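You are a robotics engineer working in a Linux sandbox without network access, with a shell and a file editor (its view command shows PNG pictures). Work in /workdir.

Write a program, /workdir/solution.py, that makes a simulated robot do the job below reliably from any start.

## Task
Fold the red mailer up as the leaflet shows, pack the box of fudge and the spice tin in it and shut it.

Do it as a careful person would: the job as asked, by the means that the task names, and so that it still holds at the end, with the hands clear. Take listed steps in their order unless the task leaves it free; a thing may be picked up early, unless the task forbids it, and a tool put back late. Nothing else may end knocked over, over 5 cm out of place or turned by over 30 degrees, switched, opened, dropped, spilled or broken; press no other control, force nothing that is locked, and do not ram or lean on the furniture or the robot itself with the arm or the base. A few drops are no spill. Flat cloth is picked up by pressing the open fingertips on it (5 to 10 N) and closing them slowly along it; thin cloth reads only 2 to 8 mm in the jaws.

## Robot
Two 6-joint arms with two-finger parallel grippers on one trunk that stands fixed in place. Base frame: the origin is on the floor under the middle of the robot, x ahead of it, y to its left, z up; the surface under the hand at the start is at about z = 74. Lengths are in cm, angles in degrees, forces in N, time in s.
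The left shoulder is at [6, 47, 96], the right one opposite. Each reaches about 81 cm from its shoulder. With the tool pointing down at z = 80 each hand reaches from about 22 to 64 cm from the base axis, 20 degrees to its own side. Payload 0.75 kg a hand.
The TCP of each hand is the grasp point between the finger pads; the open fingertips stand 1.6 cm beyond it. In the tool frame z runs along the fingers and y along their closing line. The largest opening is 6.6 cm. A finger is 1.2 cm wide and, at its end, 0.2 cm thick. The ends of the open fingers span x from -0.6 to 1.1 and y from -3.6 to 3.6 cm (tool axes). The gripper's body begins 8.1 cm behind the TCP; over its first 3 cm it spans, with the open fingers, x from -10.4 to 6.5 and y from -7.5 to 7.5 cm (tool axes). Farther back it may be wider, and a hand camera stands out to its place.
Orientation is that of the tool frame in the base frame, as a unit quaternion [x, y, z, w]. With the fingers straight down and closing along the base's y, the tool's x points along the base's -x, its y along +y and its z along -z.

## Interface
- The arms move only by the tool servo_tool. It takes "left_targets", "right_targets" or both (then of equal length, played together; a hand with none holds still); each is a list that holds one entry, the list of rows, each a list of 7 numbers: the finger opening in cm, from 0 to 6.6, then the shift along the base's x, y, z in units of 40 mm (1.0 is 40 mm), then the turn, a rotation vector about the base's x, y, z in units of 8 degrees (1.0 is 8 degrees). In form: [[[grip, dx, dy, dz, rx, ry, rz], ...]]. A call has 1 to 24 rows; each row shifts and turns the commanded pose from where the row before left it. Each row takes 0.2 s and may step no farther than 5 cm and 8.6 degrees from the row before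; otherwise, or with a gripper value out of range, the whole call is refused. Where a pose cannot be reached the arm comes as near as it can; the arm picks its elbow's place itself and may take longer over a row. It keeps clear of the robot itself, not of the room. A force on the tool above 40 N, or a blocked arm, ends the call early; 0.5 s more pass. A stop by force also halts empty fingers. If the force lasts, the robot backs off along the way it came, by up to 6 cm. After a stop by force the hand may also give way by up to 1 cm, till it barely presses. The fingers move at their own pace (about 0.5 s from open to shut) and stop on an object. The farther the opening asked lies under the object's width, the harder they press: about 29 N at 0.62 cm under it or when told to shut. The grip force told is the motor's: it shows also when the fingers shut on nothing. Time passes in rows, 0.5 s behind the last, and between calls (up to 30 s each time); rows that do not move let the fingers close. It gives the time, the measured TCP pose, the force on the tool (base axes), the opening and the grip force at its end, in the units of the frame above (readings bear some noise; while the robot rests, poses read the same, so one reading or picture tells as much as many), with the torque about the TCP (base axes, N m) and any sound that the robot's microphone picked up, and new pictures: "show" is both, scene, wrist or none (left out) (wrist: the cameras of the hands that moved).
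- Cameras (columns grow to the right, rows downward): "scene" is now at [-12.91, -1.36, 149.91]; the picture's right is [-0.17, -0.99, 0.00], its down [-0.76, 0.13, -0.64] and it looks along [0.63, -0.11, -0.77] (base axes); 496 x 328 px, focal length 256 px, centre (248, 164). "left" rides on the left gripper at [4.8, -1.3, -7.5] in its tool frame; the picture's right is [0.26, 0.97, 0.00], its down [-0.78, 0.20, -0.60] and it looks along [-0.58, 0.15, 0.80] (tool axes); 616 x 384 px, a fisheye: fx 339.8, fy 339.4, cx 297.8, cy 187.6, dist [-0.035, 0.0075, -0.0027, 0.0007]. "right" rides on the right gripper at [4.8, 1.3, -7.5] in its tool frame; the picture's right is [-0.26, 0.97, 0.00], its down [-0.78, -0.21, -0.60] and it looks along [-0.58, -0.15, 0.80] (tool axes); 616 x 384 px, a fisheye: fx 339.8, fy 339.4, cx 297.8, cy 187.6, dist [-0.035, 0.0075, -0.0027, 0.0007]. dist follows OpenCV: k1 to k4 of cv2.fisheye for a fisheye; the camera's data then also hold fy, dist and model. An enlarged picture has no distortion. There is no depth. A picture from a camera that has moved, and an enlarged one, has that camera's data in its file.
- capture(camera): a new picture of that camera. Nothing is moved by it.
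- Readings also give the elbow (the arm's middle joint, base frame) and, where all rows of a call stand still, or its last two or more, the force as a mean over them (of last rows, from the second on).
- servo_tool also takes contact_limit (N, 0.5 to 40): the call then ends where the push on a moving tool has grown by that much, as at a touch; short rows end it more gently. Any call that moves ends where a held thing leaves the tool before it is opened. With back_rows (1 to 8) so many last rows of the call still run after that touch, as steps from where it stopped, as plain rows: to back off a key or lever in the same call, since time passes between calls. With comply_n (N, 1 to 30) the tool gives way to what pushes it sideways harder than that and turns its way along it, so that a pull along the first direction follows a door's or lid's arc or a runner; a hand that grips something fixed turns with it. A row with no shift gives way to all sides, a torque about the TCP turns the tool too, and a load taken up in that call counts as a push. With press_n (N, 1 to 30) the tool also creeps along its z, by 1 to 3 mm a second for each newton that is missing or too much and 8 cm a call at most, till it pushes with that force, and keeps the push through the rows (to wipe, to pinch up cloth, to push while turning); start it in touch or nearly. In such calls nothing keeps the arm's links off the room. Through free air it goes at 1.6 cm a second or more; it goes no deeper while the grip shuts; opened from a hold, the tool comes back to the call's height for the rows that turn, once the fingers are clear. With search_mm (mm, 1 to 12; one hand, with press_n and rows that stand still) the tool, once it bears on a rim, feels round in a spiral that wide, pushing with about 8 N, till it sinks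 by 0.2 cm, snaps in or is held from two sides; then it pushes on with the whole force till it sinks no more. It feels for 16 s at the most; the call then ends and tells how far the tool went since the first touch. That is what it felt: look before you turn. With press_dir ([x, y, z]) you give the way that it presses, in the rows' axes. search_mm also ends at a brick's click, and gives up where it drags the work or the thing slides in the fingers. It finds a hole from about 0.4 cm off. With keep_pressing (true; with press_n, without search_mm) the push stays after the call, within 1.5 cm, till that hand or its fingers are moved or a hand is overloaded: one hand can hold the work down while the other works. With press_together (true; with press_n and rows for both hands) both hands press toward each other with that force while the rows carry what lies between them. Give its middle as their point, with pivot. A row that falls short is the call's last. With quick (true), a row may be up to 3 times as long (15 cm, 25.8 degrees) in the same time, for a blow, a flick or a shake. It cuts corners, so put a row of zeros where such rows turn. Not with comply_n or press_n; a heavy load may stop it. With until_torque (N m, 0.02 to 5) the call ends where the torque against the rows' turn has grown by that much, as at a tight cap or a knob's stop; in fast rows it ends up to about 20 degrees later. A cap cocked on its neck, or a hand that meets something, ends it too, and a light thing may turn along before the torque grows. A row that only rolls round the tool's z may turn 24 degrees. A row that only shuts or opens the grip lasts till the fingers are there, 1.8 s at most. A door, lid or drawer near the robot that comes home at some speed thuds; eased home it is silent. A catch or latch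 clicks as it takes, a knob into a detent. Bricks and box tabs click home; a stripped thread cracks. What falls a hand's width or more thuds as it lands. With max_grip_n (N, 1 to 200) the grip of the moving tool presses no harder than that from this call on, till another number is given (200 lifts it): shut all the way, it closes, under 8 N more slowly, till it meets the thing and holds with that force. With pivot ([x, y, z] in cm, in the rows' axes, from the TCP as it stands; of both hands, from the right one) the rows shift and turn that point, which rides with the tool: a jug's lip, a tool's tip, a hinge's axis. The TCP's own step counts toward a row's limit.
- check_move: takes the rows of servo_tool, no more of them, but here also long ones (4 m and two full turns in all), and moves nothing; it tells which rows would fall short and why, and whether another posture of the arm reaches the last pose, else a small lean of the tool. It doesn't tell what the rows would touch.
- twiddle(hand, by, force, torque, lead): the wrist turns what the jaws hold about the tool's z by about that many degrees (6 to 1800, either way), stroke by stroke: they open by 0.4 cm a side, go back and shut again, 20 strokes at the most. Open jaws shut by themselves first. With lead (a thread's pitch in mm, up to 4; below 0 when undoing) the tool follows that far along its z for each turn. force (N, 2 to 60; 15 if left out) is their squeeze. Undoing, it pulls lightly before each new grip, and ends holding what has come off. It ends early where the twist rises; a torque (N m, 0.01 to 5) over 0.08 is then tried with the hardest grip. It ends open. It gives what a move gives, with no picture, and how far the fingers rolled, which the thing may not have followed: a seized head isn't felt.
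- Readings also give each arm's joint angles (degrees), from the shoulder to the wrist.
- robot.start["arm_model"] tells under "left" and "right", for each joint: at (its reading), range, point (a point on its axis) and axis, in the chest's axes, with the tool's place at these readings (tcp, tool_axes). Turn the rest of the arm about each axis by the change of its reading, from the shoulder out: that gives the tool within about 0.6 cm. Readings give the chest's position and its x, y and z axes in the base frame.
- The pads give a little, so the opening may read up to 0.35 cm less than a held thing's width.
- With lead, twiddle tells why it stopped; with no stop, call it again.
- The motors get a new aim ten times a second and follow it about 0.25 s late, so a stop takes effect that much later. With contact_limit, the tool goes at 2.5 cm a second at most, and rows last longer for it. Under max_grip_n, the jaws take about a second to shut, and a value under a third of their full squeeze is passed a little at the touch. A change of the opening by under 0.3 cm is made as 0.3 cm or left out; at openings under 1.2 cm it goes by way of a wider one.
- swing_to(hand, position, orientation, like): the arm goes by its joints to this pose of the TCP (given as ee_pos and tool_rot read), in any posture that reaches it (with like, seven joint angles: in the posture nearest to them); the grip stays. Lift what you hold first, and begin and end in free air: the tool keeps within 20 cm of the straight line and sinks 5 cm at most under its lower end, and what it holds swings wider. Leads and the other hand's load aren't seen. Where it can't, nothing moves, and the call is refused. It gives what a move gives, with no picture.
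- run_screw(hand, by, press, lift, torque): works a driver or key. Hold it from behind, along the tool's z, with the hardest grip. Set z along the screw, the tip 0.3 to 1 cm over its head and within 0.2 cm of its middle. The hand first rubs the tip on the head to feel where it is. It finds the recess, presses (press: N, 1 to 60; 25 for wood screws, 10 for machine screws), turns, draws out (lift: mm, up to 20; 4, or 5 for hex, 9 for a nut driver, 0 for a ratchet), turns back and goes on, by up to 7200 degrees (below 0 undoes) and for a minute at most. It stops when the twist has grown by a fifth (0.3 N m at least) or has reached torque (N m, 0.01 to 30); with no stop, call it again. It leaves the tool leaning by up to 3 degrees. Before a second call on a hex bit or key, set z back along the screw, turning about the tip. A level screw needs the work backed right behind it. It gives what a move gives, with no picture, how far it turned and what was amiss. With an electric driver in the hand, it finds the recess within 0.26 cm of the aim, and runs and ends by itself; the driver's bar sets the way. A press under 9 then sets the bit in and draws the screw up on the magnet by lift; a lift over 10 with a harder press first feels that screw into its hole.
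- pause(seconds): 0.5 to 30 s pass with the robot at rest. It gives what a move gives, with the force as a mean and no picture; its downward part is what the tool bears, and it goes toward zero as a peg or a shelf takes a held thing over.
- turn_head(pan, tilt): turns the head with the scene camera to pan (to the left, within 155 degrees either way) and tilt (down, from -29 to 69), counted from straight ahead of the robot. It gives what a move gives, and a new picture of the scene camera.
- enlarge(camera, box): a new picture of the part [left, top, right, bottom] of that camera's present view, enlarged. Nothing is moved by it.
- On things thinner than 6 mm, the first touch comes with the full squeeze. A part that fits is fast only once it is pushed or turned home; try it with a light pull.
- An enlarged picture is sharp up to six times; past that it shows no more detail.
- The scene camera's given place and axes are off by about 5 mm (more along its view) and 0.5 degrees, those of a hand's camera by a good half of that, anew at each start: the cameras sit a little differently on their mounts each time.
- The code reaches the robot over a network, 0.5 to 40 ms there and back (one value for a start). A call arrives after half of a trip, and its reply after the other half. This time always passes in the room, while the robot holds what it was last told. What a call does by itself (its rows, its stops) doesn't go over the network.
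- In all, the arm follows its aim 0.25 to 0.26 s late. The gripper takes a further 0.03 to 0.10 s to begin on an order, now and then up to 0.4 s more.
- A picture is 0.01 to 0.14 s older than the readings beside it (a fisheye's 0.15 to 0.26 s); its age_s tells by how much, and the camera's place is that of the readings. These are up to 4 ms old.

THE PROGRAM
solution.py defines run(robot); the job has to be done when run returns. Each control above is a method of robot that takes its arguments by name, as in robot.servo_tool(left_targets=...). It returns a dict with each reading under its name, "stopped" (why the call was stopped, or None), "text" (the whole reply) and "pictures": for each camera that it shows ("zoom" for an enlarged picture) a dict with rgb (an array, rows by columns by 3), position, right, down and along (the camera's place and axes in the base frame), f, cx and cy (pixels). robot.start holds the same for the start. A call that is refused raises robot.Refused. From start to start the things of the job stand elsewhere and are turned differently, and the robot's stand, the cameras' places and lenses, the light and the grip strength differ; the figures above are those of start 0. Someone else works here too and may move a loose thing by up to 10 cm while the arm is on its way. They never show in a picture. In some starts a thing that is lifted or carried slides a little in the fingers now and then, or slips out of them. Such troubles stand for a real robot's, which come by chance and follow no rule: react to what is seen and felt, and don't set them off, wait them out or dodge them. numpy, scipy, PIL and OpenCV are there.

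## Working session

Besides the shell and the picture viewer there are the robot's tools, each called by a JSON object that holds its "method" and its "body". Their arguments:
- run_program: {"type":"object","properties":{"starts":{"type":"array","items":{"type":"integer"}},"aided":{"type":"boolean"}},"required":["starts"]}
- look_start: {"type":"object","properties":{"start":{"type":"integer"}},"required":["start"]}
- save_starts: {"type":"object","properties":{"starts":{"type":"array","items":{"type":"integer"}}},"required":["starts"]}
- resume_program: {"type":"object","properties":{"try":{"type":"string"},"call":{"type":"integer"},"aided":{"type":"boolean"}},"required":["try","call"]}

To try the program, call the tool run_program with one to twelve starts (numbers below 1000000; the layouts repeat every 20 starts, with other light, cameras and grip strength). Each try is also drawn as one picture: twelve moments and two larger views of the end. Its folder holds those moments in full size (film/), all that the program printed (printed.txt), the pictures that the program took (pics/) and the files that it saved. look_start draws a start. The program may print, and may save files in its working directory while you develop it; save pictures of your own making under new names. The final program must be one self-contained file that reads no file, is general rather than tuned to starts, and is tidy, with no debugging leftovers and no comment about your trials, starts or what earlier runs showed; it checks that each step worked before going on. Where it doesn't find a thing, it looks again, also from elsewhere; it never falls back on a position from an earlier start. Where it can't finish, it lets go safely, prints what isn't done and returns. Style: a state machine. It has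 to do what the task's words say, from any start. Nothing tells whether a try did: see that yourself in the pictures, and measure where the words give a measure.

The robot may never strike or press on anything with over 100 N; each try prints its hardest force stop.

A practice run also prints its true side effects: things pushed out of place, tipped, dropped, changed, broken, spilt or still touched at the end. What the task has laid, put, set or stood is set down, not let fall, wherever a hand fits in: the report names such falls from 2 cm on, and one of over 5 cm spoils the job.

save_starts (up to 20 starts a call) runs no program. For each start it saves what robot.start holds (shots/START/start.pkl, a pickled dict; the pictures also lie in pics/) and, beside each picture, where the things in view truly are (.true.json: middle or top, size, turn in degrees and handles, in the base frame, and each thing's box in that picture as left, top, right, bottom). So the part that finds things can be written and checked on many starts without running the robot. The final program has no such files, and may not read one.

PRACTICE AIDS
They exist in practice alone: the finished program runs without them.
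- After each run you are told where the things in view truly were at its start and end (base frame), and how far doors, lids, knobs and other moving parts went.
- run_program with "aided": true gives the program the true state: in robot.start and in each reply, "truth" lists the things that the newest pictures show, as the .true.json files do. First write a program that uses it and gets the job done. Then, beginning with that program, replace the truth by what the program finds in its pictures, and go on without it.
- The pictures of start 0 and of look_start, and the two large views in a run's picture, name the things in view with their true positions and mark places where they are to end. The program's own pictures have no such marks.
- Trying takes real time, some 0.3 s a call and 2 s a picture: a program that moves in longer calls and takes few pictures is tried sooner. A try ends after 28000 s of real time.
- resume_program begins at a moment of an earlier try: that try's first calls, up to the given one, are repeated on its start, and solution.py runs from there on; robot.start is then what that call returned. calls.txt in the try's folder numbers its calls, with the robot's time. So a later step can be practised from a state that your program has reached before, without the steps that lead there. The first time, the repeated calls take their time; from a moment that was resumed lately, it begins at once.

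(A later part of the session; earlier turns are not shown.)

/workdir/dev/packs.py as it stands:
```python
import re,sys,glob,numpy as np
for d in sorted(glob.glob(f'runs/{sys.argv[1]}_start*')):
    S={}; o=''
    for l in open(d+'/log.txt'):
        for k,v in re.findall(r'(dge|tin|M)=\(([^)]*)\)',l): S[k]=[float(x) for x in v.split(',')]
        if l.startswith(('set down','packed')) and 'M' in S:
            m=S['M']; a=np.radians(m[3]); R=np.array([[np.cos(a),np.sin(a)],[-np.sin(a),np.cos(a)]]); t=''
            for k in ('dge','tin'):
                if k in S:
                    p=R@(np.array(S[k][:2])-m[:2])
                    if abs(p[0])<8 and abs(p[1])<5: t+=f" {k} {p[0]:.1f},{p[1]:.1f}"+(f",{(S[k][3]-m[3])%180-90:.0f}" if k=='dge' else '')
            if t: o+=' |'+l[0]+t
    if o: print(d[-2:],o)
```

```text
truly, at the end (base frame, cm): red mailer middle [34.1, 6.7, 74.1], turned -104.0 degrees; box of fudge middle [35.2, 10.2, 75.2], turned -13.0 degrees; red mailer inside top [34.5, 6.6, 74.3], turned -104.0 degrees; spice tin middle [34.4, 3.8, 75.2], turned -103.0 degrees; red mailer left wall top middle [36.1, 15.0, 80.7], turned to 84.6 degrees (shut 90.0, open 0.0); red mailer left front ear middle [33.2, 15.7, 77.3], turned to 89.5 degrees (shut 90.0, open 0.0); red mailer left outer wall middle [36.2, 15.3, 77.4], turned to 89.6 degrees (shut 90.0, open 0.0); red mailer right wall top middle [32.1, -1.6, 80.7], turned to 80.5 degrees (shut 90.0, open 0.0); red mailer left inner wall middle [36.1, 14.6, 77.5], turned to 94.8 degrees (shut 90.0, open 0.0); red mailer left lid wing middle [36.1, 14.1, 78.0], turned to 92.2 degrees (shut 90.0, open 0.0); red mailer left back ear middle [39.0, 14.3, 77.2], turned to 89.5 degrees (shut 90.0, open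 0.0); red mailer right outer wall middle [32.0, -1.9, 77.4], turned to 89.6 degrees (shut 90.0, open 0.0); red mailer right back ear middle [34.9, -2.3, 77.2], turned to 89.5 degrees (shut 90.0, open 0.0); red mailer right inner wall middle [32.2, -1.2, 77.6], turned to 98.7 degrees (shut 90.0, open 0.0); red mailer right front ear middle [29.1, -0.8, 77.3], turned to 89.5 degrees (shut 90.0, open 0.0); red mailer right lid wing middle [32.5, -0.3, 78.1], turned to 103.3 degrees (shut 90.0, open 0.0)
truly, parts that move: red mailer right front ear turns from 90 (shut) to 0 (open) degrees: -0 at the start, -35.5 to 172 on the way, 89.5 at the end; red mailer right outer wall turns from 90 (shut) to 0 (open) degrees: -0 at the start, -0.5 to 90.5 on the way, 89.6 at the end; red mailer right wall top turns from 90 (shut) to 0 (open) degrees: 0 at the start, -0.2 to 98.4 on the way, 80.5 at the end; red mailer front wall turns from 90 (shut) to 0 (open) degrees: 0 at the start, 0 to 148.8 on the way, 89.3 at the end; red mailer right inner wall turns from 90 (shut) to 0 (open) degrees: 0 at the start, 0 to 109.5 on the way, 98.7 at the end; red mailer right back ear turns from 90 (shut) to 0 (open) degrees: 0 at the start, 0 to 167.8 on the way, 89.5 at the end; red mailer back wall turns from 90 (shut) to 0 (open) degrees: -0 at the start, -0 to 91.2 on the way, 91.1 at the end; red mailer tuck flap turns from 90 (shut) to 0 (open) degrees: -0 at the start, -0 to 121.5 on the way, 88.1 at the end

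start 135: the program ran to its end; ended at 1228 s after 717 calls; force stops 0; side effects: none; picture: runs/052_start135/film.png
truly, at the start (base frame, cm): red mailer middle [26.7, 21.4, 74.1], turned -89.0 degrees; box of fudge middle [33.9, -5.0, 74.9], turned 44.0 degrees; red mailer inside top [27.1, 21.4, 74.3], turned -89.0 degrees; spice tin middle [52.4, 3.9, 74.9], turned 64.0 degrees; red mailer left lid wing middle [43.6, 31.9, 74.1], turned to 0.0 degrees (shut 90.0, open 0.0); red mailer right inner wall middle [27.1, 2.2, 74.1], turned to 0.0 degrees (shut 90.0, open 0.0); red mailer left back ear middle [35.0, 32.5, 74.1], turned to 0.0 degrees (shut 90.0, open 0.0); red mailer right wall top middle [27.0, 5.7, 74.1], turned to 0.0 degrees (shut 90.0, open 0.0); red mailer right outer wall middle [26.9, 9.3, 74.1], turned to -0.0 degrees (shut 90.0, open 0.0); red mailer right back ear middle [35.4, 10.7, 74.1], turned to 0.0 degrees (shut 90.0, open 0.0); red mailer lid middle [43.8, 21.8, 74.1], turned to -0.0 degrees (shut 90.0, open 0.0); red mailer left inner wall middle [26.3, 40.6, 74.1], turned to 0.0 degrees (shut 90.0, open 0.0); red mailer left wall top middle [26.3, 37.1, 74.1], turned to 0.0 degrees (shut 90.0, open 0.0); red mailer right front ear middle [18.4, 10.4, 74.1], turned to -0.0 degrees (shut 90.0, open 0.0); red mailer left outer wall middle [26.4, 33.5, 74.1], turned to -0.0 degrees (shut 90.0, open 0.0); red mailer tuck flap middle [51.9, 22.0, 74.1], turned to -0.0 degrees (shut 90.0, open 0.0)
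truly, at the end (base frame, cm): red mailer middle [37.4, 6.1, 74.1], turned -105.0 degrees; box of fudge middle [38.5, 9.7, 75.2], turned 165.0 degrees; spice tin middle [37.3, 3.9, 75.2], turned 57.0 degrees; red mailer left wall top middle [39.6, 14.3, 80.7], turned to 82.4 degrees (shut 90.0, open 0.0); red mailer right wall top middle [35.3, -2.2, 80.7], turned to 80.7 degrees (shut 90.0, open 0.0); red mailer left outer wall middle [39.7, 14.6, 77.4], turned to 89.6 degrees (shut 90.0, open 0.0); red mailer left inner wall middle [39.5, 13.9, 77.5], turned to 96.9 degrees (shut 90.0, open 0.0); red mailer left lid wing middle [39.5, 13.4, 78.0], turned to 91.7 degrees (shut 90.0, open 0.0); red mailer right outer wall middle [35.2, -2.5, 77.4], turned to 89.6 degrees (shut 90.0, open 0.0); red mailer left back ear middle [42.5, 13.5, 77.2], turned to 89.5 degrees (shut 90.0, open 0.0); red mailer right inner wall middle [35.3, -1.8, 77.6], turned to 98.5 degrees (shut 90.0, open 0.0); red mailer right back ear middle [38.1, -2.9, 77.2], turned to 89.5 degrees (shut 90.0, open 0.0); red mailer right front ear middle [32.3, -1.4, 77.3], turned to 89.5 degrees (shut 90.0, open 0.0); red mailer right lid wing middle [35.7, -0.9, 78.1], turned to 103.2 degrees (shut 90.0, open 0.0); red mailer front wall middle [32.2, 7.5, 77.4], turned to 89.3 degrees (shut 90.0, open 0.0); red mailer lid middle [37.5, 6.1, 80.4], turned to 91.5 degrees (shut 90.0, open 0.0)
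truly, parts that move: red mailer left lid wing turns from 90 (shut) to 0 (open) degrees: 0 at the start, 0 to 172 on the way, 91.7 at the end; red mailer right inner wall turns from 90 (shut) to 0 (open) degrees: 0 at the start, 0 to 107.8 on the way, 98.5 at the end; red mailer left back ear turns from 90 (shut) to 0 (open) degrees: 0 at the start, 0 to 168.6 on the way, 89.5 at the end; red mailer right wall top turns from 90 (shut) to 0 (open) degrees: 0 at the start, -0.8 to 99.3 on the way, 80.7 at the end; red mailer right outer wall turns from 90 (shut) to 0 (open) degrees: -0 at the start, -0 to 90.5 on the way, 89.6 at the end; red mailer right back ear turns from 90 (shut) to 0 (open) degrees: 0 at the start, 0 to 164.7 on the way, 89.5 at the end; red mailer lid turns from 90 (shut) to 0 (open) degrees: -0 at the start, -1.6 to 91.5 on the way, 91.5 at the end; red mailer left inner wall turns from 90 (shut) to 0 (open) degrees: 0 at the start, 0 to 108.9 on the way, 96.9 at the end

start 127: the program ran to its end; ended at 1178 s after 690 calls; force stops 0; side effects: none; picture: runs/052_start127/film.png
truly, at the start (base frame, cm): red mailer middle [35.7, 18.1, 74.1], turned -80.0 degrees; box of fudge middle [60.3, -8.1, 74.9], turned -101.0 degrees; red mailer inside top [36.1, 18.2, 74.3], turned -80.0 degrees; spice tin middle [40.7, -13.2, 74.9], turned -173.0 degrees; red mailer left outer wall middle [33.6, 30.0, 74.1], turned to -0.0 degrees (shut 90.0, open 0.0); red mailer back wall middle [44.3, 19.6, 74.1], turned to -0.0 degrees (shut 90.0, open 0.0); red mailer front wall middle [27.2, 16.6, 74.1], turned to 0.0 degrees (shut 90.0, open 0.0); red mailer left back ear middle [42.2, 30.3, 74.1], turned to 0.0 degrees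 (shut 90.0, open 0.0); red mailer left front ear middle [25.5, 27.3, 74.1], turned to -0.0 degrees (shut 90.0, open 0.0); red mailer left wall top middle [33.0, 33.6, 74.1], turned to 0.0 degrees (shut 90.0, open 0.0); red mailer left inner wall middle [32.4, 37.0, 74.1], turned to 0.0 degrees (shut 90.0, open 0.0); red mailer right outer wall middle [37.8, 6.2, 74.1], turned to -0.0 degrees (shut 90.0, open 0.0); red mailer right back ear middle [46.0, 8.9, 74.1], turned to 0.0 degrees (shut 90.0, open 0.0); red mailer right front ear middle [29.2, 5.9, 74.1], turned to -0.0 degrees (shut 90.0, open 0.0); red mailer lid middle [52.6, 21.1, 74.1], turned to -0.0 degrees (shut 90.0, open 0.0); red mailer left lid wing middle [50.9, 31.0, 74.1], turned to 0.0 degrees (shut 90.0, open 0.0)
truly, at the end (base frame, cm): red mailer middle [35.0, 7.5, 74.1], turned -105.0 degrees; box of fudge middle [36.2, 11.1, 75.2], turned 165.0 degrees; red mailer inside top [35.4, 7.4, 74.3], turned -105.0 degrees; spice tin middle [34.9, 5.7, 75.2], turned -56.0 degrees; red mailer left wall top middle [37.2, 15.7, 80.7], turned to 81.8 degrees (shut 90.0, open 0.0); red mailer left front ear middle [34.3, 16.5, 77.3], turned to 89.5 degrees (shut 90.0, open 0.0); red mailer left outer wall middle [37.3, 16.1, 77.4], turned to 89.6 degrees (shut 90.0, open 0.0); red mailer left inner wall middle [37.1, 15.4, 77.6], turned to 97.5 degrees (shut 90.0, open 0.0); red mailer left lid wing middle [37.1, 14.8, 78.0], turned to 91.9 degrees (shut 90.0, open 0.0); red mailer right wall top middle [32.9, -0.7, 80.7], turned to 81.0 degrees (shut 90.0, open 0.0); red mailer left back ear middle [40.1, 15.0, 77.2], turned to 89.5 degrees (shut 90.0, open 0.0); red mailer right outer wall middle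 [32.8, -1.1, 77.4], turned to 89.6 degrees (shut 90.0, open 0.0); red mailer right back ear middle [35.7, -1.5, 77.2], turned to 89.5 degrees (shut 90.0, open 0.0); red mailer right inner wall middle [33.0, -0.4, 77.6], turned to 98.3 degrees (shut 90.0, open 0.0); red mailer right front ear middle [29.9, 0.0, 77.3], turned to 89.5 degrees (shut 90.0, open 0.0); red mailer right lid wing middle [33.4, 0.5, 78.1], turned to 103.2 degrees (shut 90.0, open 0.0)
truly, parts that move: red mailer left outer wall turns from 90 (shut) to 0 (open) degrees: -0 at the start, -0.1 to 90.4 on the way, 89.6 at the end; red mailer back wall turns from 90 (shut) to 0 (open) degrees: -0 at the start, -0 to 91.2 on the way, 91 at the end; red mailer front wall turns from 90 (shut) to 0 (open) degrees: 0 at the start, 0 to 142.3 on the way, 89.3 at the end; red mailer left back ear turns from 90 (shut) to 0 (open) degrees: 0 at the start, 0 to 163.5 on the way, 89.5 at the end; red mailer left front ear turns from 90 (shut) to 0 (open) degrees: -0 at the start, -15.9 to 172 on the way, 89.5 at the end; red mailer left wall top turns from 90 (shut) to 0 (open) degrees: 0 at the start, -0.4 to 98.5 on the way, 81.8 at the end; red mailer left inner wall turns from 90 (shut) to 0 (open) degrees: 0 at the start, 0 to 110.1 on the way, 97.5 at the end; red mailer right outer wall turns from 90 (shut) to 0 (open) degrees: -0 at the start, -1.8 to 90.4 on the way, 89.6 at the end

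start 134: the program ran to its end; ended at 1108 s after 670 calls; force stops 0; side effects: none; picture: runs/052_start134/film.png
truly, at the start (base frame, cm): red mailer middle [25.1, 3.9, 74.1], turned -88.0 degrees; box of fudge middle [39.0, -13.5, 74.9], turned -132.0 degrees; red mailer inside top [25.5, 3.9, 74.3], turned -88.0 degrees; spice tin middle [53.9, -14.8, 74.9], turned 173.0 degrees; red mailer right inner wall middle [25.8, -15.3, 74.1], turned to 0.0 degrees (shut 90.0, open 0.0); red mailer right back ear middle [34.0, -6.7, 74.1], turned to 0.0 degrees (shut 90.0, open 0.0); red mailer right wall top middle [25.7, -11.8, 74.1], turned to 0.0 degrees (shut 90.0, open 0.0); red mailer right lid wing middle [42.6, -5.6, 74.1], turned to 0.0 degrees (shut 90.0, open 0.0); red mailer left back ear middle [33.1, 15.1, 74.1], turned to 0.0 degrees (shut 90.0, open 0.0); red mailer right outer wall middle [25.5, -8.2, 74.1], turned to -0.0 degrees (shut 90.0, open 0.0); red mailer back wall middle [33.7, 4.2, 74.1], turned to -0.0 degrees (shut 90.0, open 0.0); red mailer left lid wing middle [41.8, 14.6, 74.1], turned to 0.0 degrees (shut 90.0, open 0.0); red mailer left outer wall middle [24.6, 16.0, 74.1], turned to -0.0 degrees (shut 90.0, open 0.0); red mailer lid middle [42.2, 4.5, 74.1], turned to -0.0 degrees (shut 90.0, open 0.0); red mailer left wall top middle [24.5, 19.6, 74.1], turned to 0.0 degrees (shut 90.0, open 0.0); red mailer left inner wall middle [24.3, 23.1, 74.1], turned to 0.0 degrees (shut 90.0, open 0.0)
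truly, at the end (base frame, cm): red mailer middle [34.9, 8.9, 74.1], turned -100.0 degrees; box of fudge middle [35.8, 12.8, 75.2], turned 169.0 degrees; red mailer left wall top middle [36.3, 17.3, 80.7], turned to 81.0 degrees (shut 90.0, open 0.0); red mailer left outer wall middle [36.4, 17.6, 77.4], turned to 89.6 degrees (shut 90.0, open 0.0); red mailer left inner wall middle [36.3, 16.9, 77.6], turned to 98.3 degrees (shut 90.0, open 0.0); red mailer left lid wing middle [36.3, 16.4, 78.0], turned to 91.5 degrees (shut 90.0, open 0.0); red mailer right wall top middle [33.5, 0.5, 80.7], turned to 80.6 degrees (shut 90.0, open 0.0); red mailer lid middle [34.9, 8.9, 80.4], turned to 91.5 degrees (shut 90.0, open 0.0); red mailer front wall middle [29.5, 9.8, 77.4], turned to 89.3 degrees (shut 90.0, open 0.0); red mailer tuck flap middle [29.8, 9.8, 77.3], turned to 88.1 degrees (shut 90.0, open 0.0); red mailer right outer wall middle [33.4, 0.2, 77.4], turned to 89.7 degrees (shut 90.0, open 0.0); red mailer right back ear middle [36.4, 0.0, 77.2], turned to 89.7 degrees (shut 90.0, open 0.0); red mailer right inner wall middle [33.5, 0.9, 77.6], turned to 98.7 degrees (shut 90.0, open 0.0); red mailer right front ear middle [30.5, 1.0, 77.3], turned to 89.5 degrees (shut 90.0, open 0.0); red mailer right lid wing middle [33.8, 1.9, 78.1], turned to 103.3 degrees (shut 90.0, open 0.0); red mailer back wall middle [40.2, 8.0, 77.4], turned to 91.1 degrees (shut 90.0, open 0.0)
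truly, parts that move: red mailer right inner wall turns from 90 (shut) to 0 (open) degrees: 0 at the start, -0.1 to 98.9 on the way, 98.7 at the end; red mailer right back ear turns from 90 (shut) to 0 (open) degrees: 0 at the start, 0 to 169.9 on the way, 89.7 at the end; red mailer right wall top turns from 90 (shut) to 0 (open) degrees: 0 at the start, -0.7 to 99.4 on the way, 80.6 at the end; red mailer right lid wing turns from 90 (shut) to 0 (open) degrees: 0 at the start, 0 to 172 on the way, 103.3 at the end; red mailer left back ear turns from 90 (shut) to 0 (open) degrees: 0 at the start, 0 to 167.7 on the way, 89.5 at the end; red mailer right outer wall turns from 90 (shut) to 0 (open) degrees: -0 at the start, -0.7 to 90.5 on the way, 89.7 at the end; red mailer back wall turns from 90 (shut) to 0 (open) degrees: -0 at the start, -0 to 91.1 on the way, 91.1 at the end; red mailer left lid wing turns from 90 (shut) to 0 (open) degrees: 0 at the start, 0 to 172 on the way, 91.5 at the end

start 126: the program ran to its end; ended at 1232 s after 712 calls; force stops 0; side effects: none; picture: runs/052_start126/film.png
truly, at the start (base frame, cm): red mailer middle [23.8, 14.0, 74.1], turned -87.0 degrees; box of fudge middle [40.4, -4.8, 74.9], turned 109.0 degrees; red mailer inside top [24.2, 14.0, 74.3], turned -87.0 degrees; spice tin middle [52.3, -6.3, 74.9], turned -115.0 degrees; red mailer left lid wing middle [40.4, 24.9, 74.1], turned to 0.0 degrees (shut 90.0, open 0.0); red mailer left back ear middle [31.8, 25.3, 74.1], turned to 0.0 degrees (shut 90.0, open 0.0); red mailer tuck flap middle [49.0, 15.2, 74.1], turned to -0.0 degrees (shut 90.0, open 0.0); red mailer lid middle [40.9, 14.8, 74.1], turned to -0.0 degrees (shut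 90.0, open 0.0); red mailer right back ear middle [32.8, 3.5, 74.1], turned to 0.0 degrees (shut 90.0, open 0.0); red mailer right inner wall middle [24.7, -5.2, 74.1], turned to 0.0 degrees (shut 90.0, open 0.0); leaflet middle [67.9, 17.0, 87.3], turned -90.0 degrees; red mailer right wall top middle [24.6, -1.7, 74.1], turned to 0.0 degrees (shut 90.0, open 0.0); red mailer right lid wing middle [41.4, 4.7, 74.1], turned to 0.0 degrees (shut 90.0, open 0.0); red mailer back wall middle [32.4, 14.4, 74.1], turned to -0.0 degrees (shut 90.0, open 0.0); red mailer right outer wall middle [24.4, 1.9, 74.1], turned to -0.0 degrees (shut 90.0, open 0.0); red mailer left outer wall middle [23.2, 26.1, 74.1], turned to -0.0 degrees (shut 90.0, open 0.0)
truly, at the end (base frame, cm): red mailer middle [34.6, 8.8, 74.1], turned -97.0 degrees; box of fudge middle [35.2, 12.5, 75.2], turned 171.0 degrees; red mailer inside top [35.0, 8.7, 74.3], turned -97.0 degrees; spice tin middle [34.4, 7.1, 75.2], turned -111.0 degrees; red mailer left wall top middle [35.6, 17.2, 80.7], turned to 82.1 degrees (shut 90.0, open 0.0); red mailer left outer wall middle [35.7, 17.6, 77.4], turned to 89.6 degrees (shut 90.0, open 0.0); red mailer left lid wing middle [35.7, 16.4, 78.0], turned to 91.4 degrees (shut 90.0, open 0.0); red mailer left inner wall middle [35.6, 16.9, 77.5], turned to 97.2 degrees (shut 90.0, open 0.0); red mailer left back ear middle [38.6, 16.9, 77.2], turned to 89.5 degrees (shut 90.0, open 0.0); red mailer right wall top middle [33.5, 0.3, 80.7], turned to 80.5 degrees (shut 90.0, open 0.0); red mailer lid middle [34.6, 8.8, 80.4], turned to 91.5 degrees (shut 90.0, open 0.0); red mailer front wall middle [29.2, 9.5, 77.4], turned to 89.3 degrees (shut 90.0,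 open 0.0); red mailer tuck flap middle [29.5, 9.4, 77.3], turned to 88.1 degrees (shut 90.0, open 0.0); red mailer right outer wall middle [33.4, 0.0, 77.4], turned to 89.6 degrees (shut 90.0, open 0.0); red mailer right inner wall middle [33.5, 0.7, 77.6], turned to 98.8 degrees (shut 90.0, open 0.0); red mailer right back ear middle [36.4, 0.0, 77.2], turned to 89.5 degrees (shut 90.0, open 0.0)
truly, parts that move: red mailer left lid wing turns from 90 (shut) to 0 (open) degrees: 0 at the start, -0.1 to 172 on the way, 91.4 at the end; red mailer left back ear turns from 90 (shut) to 0 (open) degrees: 0 at the start, 0 to 164.6 on the way, 89.5 at the end; red mailer tuck flap turns from 90 (shut) to 0 (open) degrees: -0 at the start, -0 to 116.4 on the way, 88.1 at the end; red mailer lid turns from 90 (shut) to 0 (open) degrees: -0 at the start, -2 to 91.5 on the way, 91.5 at the end; red mailer right back ear turns from 90 (shut) to 0 (open) degrees: 0 at the start, 0 to 167.2 on the way, 89.5 at the end; red mailer right inner wall turns from 90 (shut) to 0 (open) degrees: 0 at the start, 0 to 107 on the way, 98.8 at the end; red mailer right wall top turns from 90 (shut) to 0 (open) degrees: 0 at the start, -0.7 to 99.3 on the way, 80.5 at the end; red mailer right lid wing turns from 90 (shut) to 0 (open) degrees: 0 at the start, 0 to 172 on the way, 103.3 at the end

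start 141: the program ran to its end; ended at 1279 s after 753 calls; force stops 2, the hardest at 42 N; side effects: none; picture: runs/052_start141/film.png
truly, at the start (base frame, cm): red mailer middle [23.4, 22.7, 74.1], turned -88.0 degrees; box of fudge middle [49.4, -10.3, 74.9], turned 63.0 degrees; red mailer inside top [23.8, 22.7, 74.3], turned -88.0 degrees; spice tin middle [46.8, 4.1, 74.9], turned -146.0 degrees; red mailer left lid wing middle [40.2, 33.3, 74.1], turned to 0.0 degrees (shut 90.0, open 0.0); red mailer left back ear middle [31.6, 33.8, 74.1], turned to 0.0 degrees (shut 90.0, open 0.0); red mailer lid middle [40.5, 23.2, 74.1], turned to -0.0 degrees (shut 90.0, open 0.0); red mailer back wall middle [32.0, 22.9, 74.1], turned to -0.0 degrees (shut 90.0, open 0.0); red mailer left outer wall middle [23.0, 34.8, 74.1], turned to -0.0 degrees (shut 90.0, open 0.0); red mailer left wall top middle [22.9, 38.4, 74.1], turned to 0.0 degrees (shut 90.0, open 0.0); red mailer left inner wall middle [22.8, 41.9, 74.1], turned to 0.0 degrees (shut 90.0, open 0.0); red mailer tuck flap middle [48.6, 23.4, 74.1], turned to -0.0 degrees (shut 90.0, open 0.0); red mailer left front ear middle [14.6, 33.4, 74.1], turned to -0.0 degrees (shut 90.0, open 0.0); red mailer right lid wing middle [40.8, 13.1, 74.1], turned to 0.0 degrees (shut 90.0, open 0.0); red mailer right back ear middle [32.2, 12.1, 74.1], turned to 0.0 degrees (shut 90.0, open 0.0); red mailer front wall middle [14.7, 22.5, 74.1], turned to 0.0 degrees (shut 90.0, open 0.0)
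truly, at the end (base frame, cm): red mailer middle [34.6, 7.2, 74.1], turned -102.0 degrees; box of fudge middle [35.5, 10.8, 75.2], turned 166.0 degrees; red mailer inside top [35.0, 7.1, 74.3], turned -102.0 degrees; spice tin middle [34.5, 5.4, 75.2], turned -175.0 degrees; red mailer left wall top middle [36.3, 15.5, 80.7], turned to 82.6 degrees (shut 90.0, open 0.0); red mailer left front ear middle [33.3, 16.2, 77.3], turned to 89.5 degrees (shut 90.0, open 0.0); red mailer left outer wall middle [36.4, 15.9, 77.4], turned to 89.6 degrees (shut 90.0, open 0.0); red mailer left inner wall middle [36.2, 15.2, 77.5], turned to 96.7 degrees (shut 90.0, open 0.0); red mailer left lid wing middle [36.3, 14.7, 78.0], turned to 91.2 degrees (shut 90.0, open 0.0); red mailer right wall top middle [32.8, -1.1, 80.7], turned to 80.5 degrees (shut 90.0, open 0.0); red mailer left back ear middle [39.2, 14.9, 77.2], turned to 89.5 degrees (shut 90.0, open 0.0); red mailer right outer wall middle [32.8, -1.5, 77.4], turned to 89.6 degrees (shut 90.0, open 0.0); red mailer right back ear middle [35.7, -1.7, 77.2], turned to 89.5 degrees (shut 90.0, open 0.0); red mailer right inner wall middle [32.9, -0.8, 77.6], turned to 98.8 degrees (shut 90.0, open 0.0); red mailer right front ear middle [29.8, -0.5, 77.3], turned to 89.5 degrees (shut 90.0, open 0.0); red mailer right lid wing middle [33.2, 0.2, 78.1], turned to 103.2 degrees (shut 90.0, open 0.0)
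truly, parts that move: red mailer left lid wing turns from 90 (shut) to 0 (open) degrees: 0 at the start, -0.5 to 172 on the way, 91.2 at the end; red mailer left back ear turns from 90 (shut) to 0 (open) degrees: 0 at the start, 0 to 166.6 on the way, 89.5 at the end; red mailer lid turns from 90 (shut) to 0 (open) degrees: -0 at the start, -1.1 to 91.5 on the way, 91.5 at the end; red mailer back wall turns from 90 (shut) to 0 (open) degrees: -0 at the start, -0 to 91.2 on the way, 91.1 at the end; red mailer left outer wall turns from 90 (shut) to 0 (open) degrees: -0 at the start, -0 to 90.4 on the way, 89.6 at the end; red mailer left wall top turns from 90 (shut) to 0 (open) degrees: 0 at the start, -0.3 to 93.8 on the way, 82.6 at the end; red mailer left inner wall turns from 90 (shut) to 0 (open) degrees: 0 at the start, 0 to 110.2 on the way, 96.7 at the end; red mailer tuck flap turns from 90 (shut) to 0 (open) degrees: -0 at the start, -0 to 118 on the way, 88.1 at the end

start 145: the program ran to its end; ended at 1110 s after 656 calls; force stops 0; side effects: none; picture: runs/052_start145/film.png
truly, at the start (base frame, cm): red mailer middle [30.0, 9.7, 74.1], turned -55.0 degrees; box of fudge middle [42.2, -18.6, 74.9], turned -20.0 degrees; red mailer inside top [30.3, 9.9, 74.3], turned -55.0 degrees; spice tin middle [54.0, -5.1, 74.9], turned -6.0 degrees; red mailer back wall middle [37.1, 14.7, 74.1], turned to -0.0 degrees (shut 90.0, open 0.0); red mailer lid middle [44.0, 19.6, 74.1], turned to -0.0 degrees (shut 90.0, open 0.0); red mailer left back ear middle [30.6, 23.4, 74.1], turned to 0.0 degrees (shut 90.0, open 0.0); red mailer left lid wing middle [38.1, 27.8, 74.1], turned to 0.0 degrees (shut 90.0, open 0.0);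 red mailer right front ear middle [29.3, -4.1, 74.1], turned to -0.0 degrees (shut 90.0, open 0.0); red mailer right inner wall middle [41.1, -6.0, 74.1], turned to 0.0 degrees (shut 90.0, open 0.0); red mailer tuck flap middle [50.6, 24.3, 74.1], turned to -0.0 degrees (shut 90.0, open 0.0); red mailer right back ear middle [43.2, 5.7, 74.1], turned to 0.0 degrees (shut 90.0, open 0.0); red mailer right lid wing middle [49.8, 11.3, 74.1], turned to 0.0 degrees (shut 90.0, open 0.0); red mailer left outer wall middle [23.0, 19.5, 74.1], turned to -0.0 degrees (shut 90.0, open 0.0); red mailer right wall top middle [39.1, -3.1, 74.1], turned to 0.0 degrees (shut 90.0, open 0.0); red mailer right outer wall middle [37.0, -0.2, 74.1], turned to -0.0 degrees (shut 90.0, open 0.0)
truly, at the end (base frame, cm): red mailer middle [37.1, 6.7, 74.1], turned -105.0 degrees; box of fudge middle [38.2, 10.0, 75.2], turned -16.0 degrees; red mailer left wall top middle [39.3, 14.9, 80.7], turned to 81.8 degrees (shut 90.0, open 0.0); red mailer left outer wall middle [39.4, 15.2, 77.4], turned to 89.6 degrees (shut 90.0, open 0.0); red mailer right wall top middle [34.8, -1.6, 80.7], turned to 80.5 degrees (shut 90.0, open 0.0); red mailer left inner wall middle [39.2, 14.5, 77.6], turned to 97.5 degrees (shut 90.0, open 0.0); red mailer left lid wing middle [39.2, 14.0, 78.0], turned to 91.9 degrees (shut 90.0, open 0.0); red mailer right outer wall middle [34.7, -1.9, 77.4], turned to 89.6 degrees (shut 90.0, open 0.0); red mailer right back ear middle [37.6, -2.3, 77.2], turned to 89.5 degrees (shut 90.0, open 0.0); red mailer right inner wall middle [34.9, -1.2, 77.6], turned to 98.8 degrees (shut 90.0, open 0.0); red mailer right front ear middle [31.9, -0.7, 77.3], turned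 to 89.5 degrees (shut 90.0, open 0.0); red mailer right lid wing middle [35.3, -0.3, 78.1], turned to 103.2 degrees (shut 90.0, open 0.0); red mailer front wall middle [31.8, 8.1, 77.4], turned to 89.3 degrees (shut 90.0, open 0.0); red mailer lid middle [37.1, 6.6, 80.4], turned to 91.5 degrees (shut 90.0, open 0.0); red mailer tuck flap middle [32.1, 8.0, 77.3], turned to 88.1 degrees (shut 90.0, open 0.0); red mailer back wall middle [42.2, 5.2, 77.4], turned to 91.1 degrees (shut 90.0, open 0.0)
truly, parts that move: red mailer back wall turns from 90 (shut) to 0 (open) degrees: -0 at the start, -0 to 91.1 on the way, 91.1 at the end; red mailer lid turns from 90 (shut) to 0 (open) degrees: -0 at the start, -2.4 to 91.5 on the way, 91.5 at the end; red mailer left back ear turns from 90 (shut) to 0 (open) degrees: 0 at the start, 0 to 167 on the way, 89.5 at the end; red mailer left lid wing turns from 90 (shut) to 0 (open) degrees: 0 at the start, 0 to 172 on the way, 91.9 at the end; red mailer right front ear turns from 90 (shut) to 0 (open) degrees: -0 at the start, -22.3 to 172 on the way, 89.5 at the end; red mailer right inner wall turns from 90 (shut) to 0 (open) degrees: 0 at the start, -0.1 to 105.4 on the way, 98.8 at the end; red mailer tuck flap turns from 90 (shut) to 0 (open) degrees: -0 at the start, -0 to 117.8 on the way, 88.1 at the end; red mailer right back ear turns from 90 (shut) to 0 (open) degrees: 0 at the start, 0 to 167.6 on the way, 89.5 at the end
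```

```bash
cd /workdir; for s in 121 122 123 125 129 131 135 127 134 126 141 145; do echo "== $s"; grep -e ^Trouble -e "^   at " -e "^Not done" -e "^The mailer" runs/052_start$s/log.txt | cut -c1-200; done; python3 dev/packs.py 052 | cut -c1-200 | head -40
```

```text
== 121
Trouble at 'set the goods aside': the box of fudge is not where it was.
   at clear_table > make_room > shift > pick > sight_from
The mailer is folded, packed and shut.
== 122
Trouble at 'set the goods aside': the box of fudge is not where it was.
   at clear_table > make_room > shift > pick > sight_from
The mailer is folded, packed and shut.
== 123
The mailer is folded, packed and shut.
== 125
Trouble at 'fold the wings and the flap in and shut the lid': the right hand cannot reach [33.1 -7.5 84.6].
   at shut_lid > hold_wall_top > come_down > travel > route > <genexpr> > leg > joint_way > solve
The mailer is folded, packed and shut.
== 129
Trouble at 'fold the wings and the flap in and shut the lid': a way is out of the right hand's reach.
   at shut_lid > hold_wall_top > come_down > follow
The mailer is folded, packed and shut.
== 131
The mailer is folded, packed and shut.
== 135
The mailer is folded, packed and shut.
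== 127
The mailer is folded, packed and shut.
== 134
The mailer is folded, packed and shut.
== 126
The mailer is folded, packed and shut.
== 141
Trouble at 'fold the wings and the flap in and shut the lid': stopped in row 4 (left hand): the force on the tool passed its limit at 42 N (the readings are from after the stop); the commanded pose is
   at shut_lid > bring > move_box > come_down > follow
The mailer is folded, packed and shut.
== 145
The mailer is folded, packed and shut.
21  |s dge -3.0,0.3,1 |p dge -3.0,0.3,1 |s dge -3.1,0.3,0 tin 3.5,0.9 |p dge -3.9,0.3,-2 tin 1.6,0.6
22  |s dge -3.1,0.4,1 |p dge -3.4,0.3,0 |s dge -3.4,0.3,0 |s dge -3.3,0.3,1 tin 3.6,0.5 |p dge -3.6,0.3,0 tin 2.4,0.3
23  |s dge -3.4,0.4,0 |p dge -3.6,0.4,0 |s dge -3.6,0.4,0 tin 3.4,0.3 |p dge -3.6,0.4,0 tin 1.8,0.1
25  |s dge -3.0,0.3,1 |p dge -3.3,0.2,0 |s dge -3.3,0.3,-1 tin 3.4,0.3 |p dge -4.0,0.3,-1 tin 2.3,0.2
26  |s dge -2.9,0.4,0 |p dge -3.1,0.3,-1 |s dge -3.1,0.3,-1 tin 3.6,0.5 |p dge -3.6,0.3,-1 tin 1.8,0.3
27  |s dge -3.6,0.3,1 |p dge -3.5,0.3,1 |s dge -3.6,0.4,0 tin 3.4,0.6 |p dge -3.7,0.2,0 tin 1.7,0.4
29  |s dge -3.1,0.3,0 |p dge -3.3,0.4,0 |s dge -3.2,0.3,0 tin 3.7,0.5 |p dge -3.5,0.3,-1 tin 1.9,0.4
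31  |s dge -3.6,0.2,1 |p dge -3.4,0.2,1 |s dge -3.4,0.1,1 tin 3.2,0.4 |p dge -3.6,0.2,0 tin 2.3,0.4
34  |s dge -3.2,0.3,1 |p dge -3.3,0.3,1 |s dge -3.2,0.2,1 tin 3.5,0.3 |p dge -4.1,0.2,-2 tin 2.5,0.3
35  |s dge -2.6,0.3,0 |p dge -2.8,0.3,0 |s dge -3.0,0.4,-1 tin 3.6,0.5 |p dge -3.7,0.3,-1 tin 2.2,0.3
41  |s dge -3.0,0.2,0 |p dge -3.2,0.2,0 |s dge -3.4,0.4,0 tin 3.6,0.5 |p dge -3.7,0.2,-2 tin 1.8,0.3
45  |s dge -2.9,0.3,0 |p dge -3.1,0.3,0 |s dge -3.2,0.4,0 tin 3.6,0.5 |p dge -3.6,0.3,-1 tin 2.4,0.1
```

View /workdir/runs/052_start122/film.png

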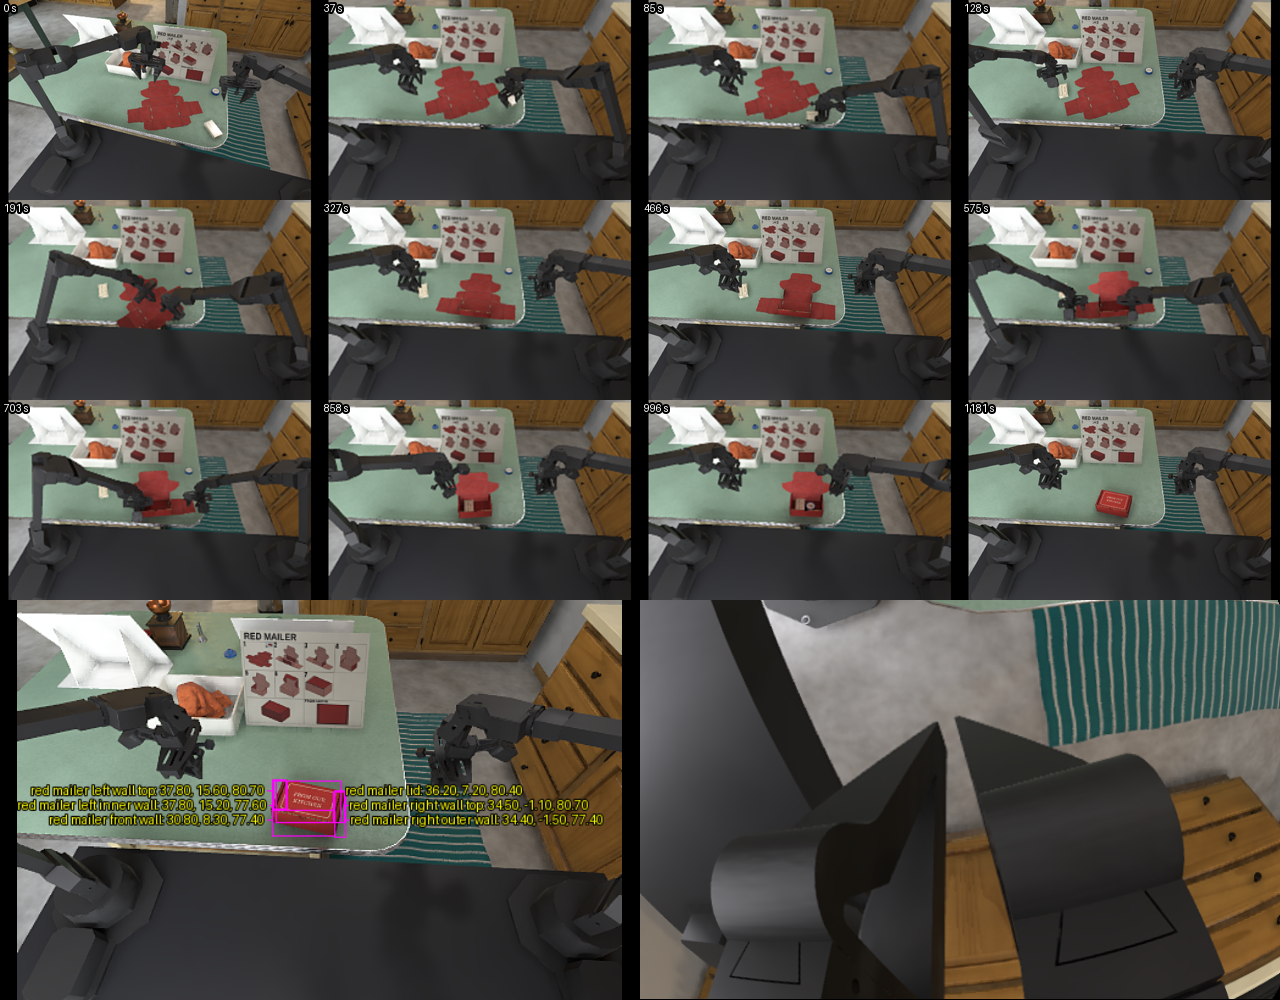

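```bash
cd /workdir; cat src/k_lid.py; cat src/l_job.py
```

```text
# --------------------------------------------------------------------------
# Shutting the lid
# --------------------------------------------------------------------------
class Closing(Moves):
    """Moves on the lid, its wings and its flap."""

    def hold_lid(self, side):
        """Pinch the standing lid from the side, over its flat wing."""
        hand = HAND_OF[side]
        ready, near, *hold = wing_sweep(self.mailer, side, ((8.5, 2.5, 5.0), (-2.8, 2.5, 5.0), (-2.8, 0.8, 1.6), (-2.8, 0.0, SHUT)))
        self.travel({hand: ready})
        self.rig.line(hand, near, step=1.5, free=True)
        self.rig.line(hand, *hold, step=0.5, settle=4, max_grip_n=200)
        self.note("lid held")
        self.check_pinch(hand, "the lid", 1)

    def fold_wing(self, side):
        """Sweep a wing over and pinch it to the lid; the box turns under the push, so the finger follows it by sight."""
        hand, name = HAND_OF[side], "wing " + side
        ready, behind = wing_sweep(self.mailer, side, ((8.0, -2.8, 1.5), WING_SWEEP[0]))
        self.travel({hand: ready})
        self.rig.line(hand, behind, step=1.5, free=True)
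        for steps in (WING_SWEEP[1:4], WING_SWEEP[3:5], WING_SWEEP[4:6]):
            self.rig.line(hand, *wing_sweep(self.mailer, side, steps), step=0.8, settle=1)
            self.expect({name: max(self.mailer.angles[name], np.degrees(np.arctan2(*steps[-1][1::-1])))})
            self.note("sweeping")
            self.look(slack=1.2, loose={"lid": 3})
        *rest, pinch = wing_sweep(self.mailer, side, WING_SWEEP[5:])
        self.rig.line(hand, *rest, step=0.8)
        self.rig.line(hand, pinch, step=0.5, settle=3, max_grip_n=200)
        self.note("wing pinched")
        self.check_pinch(hand, "the wing", 2)
        self.expect({name: 170.0})

    def leave_lid(self, side, *steps):
        self.rig.line(HAND_OF[side], *wing_sweep(self.mailer, side, steps), step=0.9, free=True)
        self.expect({"wing " + side: min(self.mailer.angles["wing " + side], 94.0)})
        self.note("lid left")

    def fold_flap(self):
        """With the lid held: sweep the flap over and keep it and the lid in a wedge."""
        beside, *sweep = flap_sweep(self.mailer)
        self.travel({"left": beside})
        self.rig.line("left", sweep[0], step=1.5, free=True)
        wide, snug = (wedge(self.mailer, 0.0, slack=slack) for slack in (2.0, 0.0))
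        for part in (sweep[:4], sweep[3:5], sweep[4:], [sweep[-1], wide]):
            self.rig.follow({"left": through(part, 0.8)}, settle=1)
        self.rig.line("left", snug, step=0.25, settle=1)
        self.expect({"flap": FLAP_ANGLE - 3})
        self.note("flap")
        print("   wedge lag", f1(self.rig["left"].pose[0] - snug[0], 2))  # dev
        if self.rig["left"].pose[0][2] > snug[0][2] + 0.6:
            raise Trouble("the flap did not fold far enough")

    def hold_wall_top(self):
        self.come_down({"right": wall_top(self.mailer)}, above=1.5)
        self.look("right")
        self.rig.line("right", moved(wall_top(self.mailer), 0.5 * UP), step=0.5, free=True)
        self.rig.press("right", 4)
        self.rig.press("right", 15, keep_pressing=True)
        self.note("wall top held")

    def tuck_flap(self):
        """Lower the lid in the wedge till the flap is behind the front wall; returns by how much the command leads the hand."""
        m, lead = self.mailer, np.zeros(3)
        self.rig.follow({"left": [wedge(m, angle) for angle in range(4, 41, 4)]})
        for flap in FLAP_ANGLE + np.array([0, 4, 8]):
            for angles in (range(42, 49, 3), range(51, 59, 2), range(59, TUCKED + 1, 2)):
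                self.rig.follow({"left": [moved(wedge(m, angle, flap), lead) for angle in angles]}, settle=1)
                lead = self.rig.insist("left", wedge(m, angles[-1], flap), lead)
                print("   lead", f1(lead, 2))  # dev
                self.note("lowering")
            if self.rig["left"].pose[0][2] < wedge(m, TUCKED, flap)[0][2] + 0.9:
                return lead
            self.rig.follow({"left": [wedge(m, angle, flap) for angle in range(TUCKED - 3, 39, -3)]})
            lead = np.zeros(3)
        self.rig.follow({"left": [wedge(m, angle) for angle in range(36, -25, -4)]})
        self.expect({"lid": 3.0, "flap": 65.0})
        raise Trouble("something keeps the lid from going down")

    def lower_lid(self):
        """Tuck the flap in, let it go, and push the lid on down with the rear fingertip."""
        m, lead = self.mailer, self.tuck_flap()
        for steps in (((TUCKED, 5.5, -12, 5.6), (TUCKED + 3, 6.0, -6)), ((80, 6.4, 0), (88, 6.8, 6))):
            self.rig.line("left", *[moved(on_lid(m, *step), lead * UP) for step in steps], step=0.5)
            self.note("shutting")
        self.rise("left", height=TABLE + 10.5)
        self.expect({"lid": 85.0, "flap": 92.0, "wing L": 90.0, "wing R": 90.0})

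    def press_lid(self):
        """Press the lid home near its front edge."""
        arm = self.rig["left"]
        self.come_down({"left": lid_front(self.mailer)}, above=2.2, height=85.0)
        self.rig.line("left", moved(arm.target, -2.0 * UP), step=0.3)
        self.push_down("left", 6)
        self.push_down("left", 14, rows=10)
        self.rig.call("pause", seconds=15)
        self.note("pressed")
        self.let_go("left")
        self.expect({"lid": 90.0, "flap": 90.0})

    def see_lid(self):
        """Find the lid's angle from the white frame printed on it; a lid that hides the frame counts as half open."""
        camera = self.eyes.zoom(self.mailer.at(0, 0, 5), 14)
        u, v = np.meshgrid(np.arange(-8.4, 8.45, 0.1), np.arange(-6.0, 6.05, 0.1))
        off_line = np.maximum(np.abs(u) - 6.68, np.abs(v) - 4.29)[12:-12, 12:-12].astype("f4")

        def likeness(angle, turn):
            R, t = self.mailer.changed((0, 0, turn), {"back": 90.0, "lid": angle}).panel_poses()["lid"]
            rgb = np.nan_to_num(sample(camera["image"], project(camera, np.dstack([u, v + 17.14, 0 * u - CARD / 2]) @ R.T + t)))
            return np.nan_to_num(cv2.matchTemplate(rgb[..., 1] / (rgb[..., 0] + 1), np.exp(-(off_line / 0.15) ** 2), cv2.TM_CCOEFF_NORMED,
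                                                   mask=(np.abs(off_line) < 0.55).astype("f4")), posinf=0).max()

        score, angle = max((likeness(angle, turn), angle) for angle in range(96, 50, -2) for turn in (-2, -1, 0, 1, 2))
        self.expect({"lid": float(angle) if score > 0.5 else 45.0})
        self.note(f"lid seen {angle} {score:.2f}")


# --------------------------------------------------------------------------
# The job as a state machine
# --------------------------------------------------------------------------
ATTEMPTS = 6
STANDING = {"lid": 4, "back": 1.5}


class Job(Folding, Packing, Closing):
    """Each state starts and ends with the hands free, checks its own result and names the next state."""

    def __init__(self, rig):
        super().__init__(rig)
        self.keep_out = None

    def survey(self):
        """find the mailer and the goods"""
        for pan in (3, 28, -22):
            blank = find_mailer(self.eyes.turn_head(pan, 54), Mailer(35, 10, -90), 180)
            if blank:
                break
        else:
            raise Trouble("did not find the mailer")
        self.mailer = self.eyes.calibrate(blank, ASIDE)
        view = self.eyes.scene()
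        self.room, self.items = Room(view, self.mailer), {}
        self.search([FUDGE, TIN])
        self.room = Room(view, self.mailer, self.items.values())
        self.plan = Plan(self.rig, self.room)
        return self.clear_table

    def make_room(self):
        """Set aside the goods that lie where the card or the fingers will pass."""
        for _ in range(9):
            self.find_goods()
            in_the_way = [item for item in self.items.values() if self.keep_out(item.points).min() < 1.0]
            if not in_the_way:
                self.withdraw(*HANDS)
                return
            self.shift(min(in_the_way, key=lambda item: from_shoulder("left", item.p)), self.keep_out)
        raise Trouble("could not make room for the mailer")

    def clear_table(self):
        """set the goods aside"""
        before, self.keep_out = self.mailer, Distances(self.plan.swept(self.mailer))
        self.make_room()
        self.look(slack=1.5)
        return self.front_wall if apart(before, self.mailer) < 2.0 else self.clear_table

    def front_wall(self):
        """fold the front wall up"""
        self.make_room()
        self.bring("front wall")
        self.pin(FRONT_PINS[0])
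        self.pry("right", FRONT_EDGE)
        self.let_go("left")
        self.look(slack=1.2, loose={"front": 8})
        self.pin(FRONT_PINS[1])
        self.crease("right", FRONT_WALL, FRONT_CREASE, 30)
        self.expect({"front ear L": -12.0, "front ear R": -12.0})
        self.let_go("left")
        self.withdraw("left")
        self.look(slack=1.2, loose={"front": 12, "front ear L": 5, "front ear R": 5})
        if self.mailer.angles["front"] < 60:
            raise Trouble("the front wall did not stay up")
        self.expect({"front": FRONT_REST})
        return self.front_ears

    def front_ears(self):
        """fold the front ears in"""
        if not self.rig["right"].can_reach(front_pinch(self.mailer, "R")):
            self.bring("left front ear")
        self.pinch_front_wall("R")
        self.carry(["right"], "left front ear")
        self.look(slack=1.2)
        self.fold_front_ear("L")
        self.look(loose={"front ear L": 10})
        self.pinch_front_wall("L")
        self.release_front_wall("R")
        self.carry(["left"], "right front ear")
        self.look(slack=1.2)
        self.fold_front_ear("R")
        self.carry(["left"], "back ears")
        self.release_front_wall("L")
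        self.withdraw(*HANDS)
        self.look(slack=1.2, loose={"front ear L": 5, "front ear R": 10})
        if min(self.mailer.angles["front ear " + side] for side in SIDES) < 75:
            raise Trouble("a front ear did not stay in")
        return self.back_ears

    def back_ears(self):
        """fold the back ears in"""
        self.make_room()
        for side, hand in reversed(HAND_OF.items()):
            fold = BACK_EARS[side]
            if self.mailer.angles[fold.name] < 75:
                self.bring("back ears")
                self.pin(EAR_PINS[side])
                self.pry(hand, fold)
                self.crease(hand, fold, EAR_CREASE, 3)
                self.let_go(OTHER[hand])
                self.withdraw(*HANDS)
                self.look(slack=1.2, loose={fold.name: 10})
                if self.mailer.angles[fold.name] < 75:
                    raise Trouble("a back ear did not stay in")
        return self.left_side

    def left_side(self):
        """fold the back wall and the left wall"""
        self.make_room()
        if self.mailer.angles["back"] < 25:
            self.bring("back ears")
            self.pinch_back_ears(FIRST_PINCHES)
            self.turn_back_wall(HANDS, BACK_HALFWAY, 8, BACK_HALFWAY + 1)
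            self.carry(HANDS, "left side")
            self.let_go("left", 2.4)
            self.look(slack=1.2, loose={"back": 4})
        else:
            self.look(slack=1.2, loose={"back": 20})
            self.bring("left side")
        self.pinch_back_ears({"L": SECOND_PINCH})
        self.let_go("right", 2.4)
        self.come_down({"right": astride(self.mailer, "R", CARD, 3.0, 0.4)}, above=0.5)
        self.push_down("right", 4)
        self.hold_down("right", 18)
        self.note("astride")
        self.turn_back_wall(["left"], 89, 1.3, 64)
        self.clamp_ears()
        self.let_go("left", 2.4, 88.0)
        self.expect({"back ear L": 93.0})
        heard = self.rig.clicks
        self.raise_side("L")
        self.roll_side("L")
        self.seat_wall("L", heard)
        self.let_go("right", 2.4)
        self.let_go("left", 2.4)
        self.withdraw(*HANDS)
        self.look(slack=1.5, loose=STANDING)
        return self.right_side

    def right_side(self):
        """fold the right wall"""
        self.make_room()
        self.bring("right side")
        self.come_down({"left": wall_pinch(self.mailer, "L", 0.8, 2.6)}, above=0.3, height=84.0)
        self.rig.line("left", wall_pinch(self.mailer, "L", 0.8, 1.5), step=0.3)
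        self.clamp("left")
        self.check_pinch("left", "the left wall", 3)
        heard = self.rig.clicks
        self.raise_side("R")
        self.roll_side("R")
        self.let_go("left", 2.4)
        self.seat_wall("R", heard)
        self.let_go("right", 2.4)
        self.withdraw(*HANDS)
        self.look(slack=1.5, loose=STANDING)
        return self.pack_goods

    def pack_goods(self):
        """pack the fudge and the tin"""
        for _ in range(14):
            self.packed |= {goods for goods in PACKED if goods not in {*self.items, *self.packed} and self.seen_in_box(goods)}
            if self.packed == set(PACKED):
                return self.shut_lid
            self.find_goods()
            item = next(self.items[goods] for goods in PACKED if goods in self.items)
            grasp = self.packing_grasp(item)
            if grasp is None:
                places = [self.mailer, *(self.box_for(hand) for hand in HANDS)]
                self.shift(item, Distances(grown(footprint([corners for m in places for corners in m.corners()]), 6.0)))
            elif self.box_for(grasp.hand) is not self.mailer:
                self.bring("pack " + grasp.hand)
            else:
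                self.pack(grasp)
                self.withdraw(grasp.hand)
                self.look(slack=1.2, loose=STANDING)
        raise Trouble("could not pack the goods")

    def shut_lid(self):
        """fold the wings and the flap in and shut the lid"""
        self.bring("lid")
        angles = self.mailer.angles
        self.expect({"back": 90.0, "lid": 0.0, "flap": min(angles["flap"], 55.0), "wing R": min(angles["wing R"], 100.0)})
        if angles["wing R"] < 80:
            self.hold_lid("L")
            self.look()
            self.fold_wing("R")
            self.leave_lid("L", (-2.8, 2.0, 4.0), (8.0, 2.0, 4.0))
        else:
            self.fold_wing("R")
        self.look()
        if angles["wing L"] < 80:
            self.fold_wing("L")
            self.leave_lid("L", *WING_LEAVING)
            self.look()
        self.fold_flap()
        self.leave_lid("R", *WING_LEAVING)
        self.look()
        self.hold_wall_top()
        self.lower_lid()
        self.let_go("right")
        self.withdraw("right")
        return self.press_home

    def press_home(self):
        """press the lid home"""
        self.look(slack=1.2)
        self.press_lid()
        self.withdraw(*HANDS)
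        self.look(slack=1.2)
        self.see_lid()
        if self.mailer.angles["lid"] < 84:
            raise Trouble("the lid did not stay down")
        return None

    def let_everything_go(self):
        """Put back what is carried, and take the hands away; one that holds the mailer goes last."""
        if self.load:
            self.put_back()
        for hand in sorted(HANDS, key=lambda hand: self.rig[hand].grip == SHUT):
            try:
                self.let_go(hand, min(OPEN, self.rig[hand].width + 1.6), 86.0)
            except Trouble:
                self.let_go(hand, OPEN, 86.0)
        if self.room:
            self.withdraw(*HANDS)

    def recover(self):
        """After a trouble: free the hands and see how things lie now."""
        try:
            self.let_everything_go()
            if self.room:
                self.look(slack=2.0, loose={name: 8 for name, angle in self.mailer.angles.items() if 0 < angle and abs(angle - 90) > 1.5})
        except Trouble as trouble:
            print(f"Trouble while letting go: {trouble}.")

    def run(self):
        state, failures = self.survey, 0
        while state:
            try:
                state, failures = state(), 0
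            except Trouble as trouble:
                print(f"Trouble at '{state.__doc__}': {trouble}.")
                failures += 1
                self.recover()
                if failures == ATTEMPTS:
                    print(f"Not done: {state.__doc__}, and all that follows.")
                    return
        print("The mailer is folded, packed and shut.")


def run(robot):
    Job(Rig(robot)).run()
```

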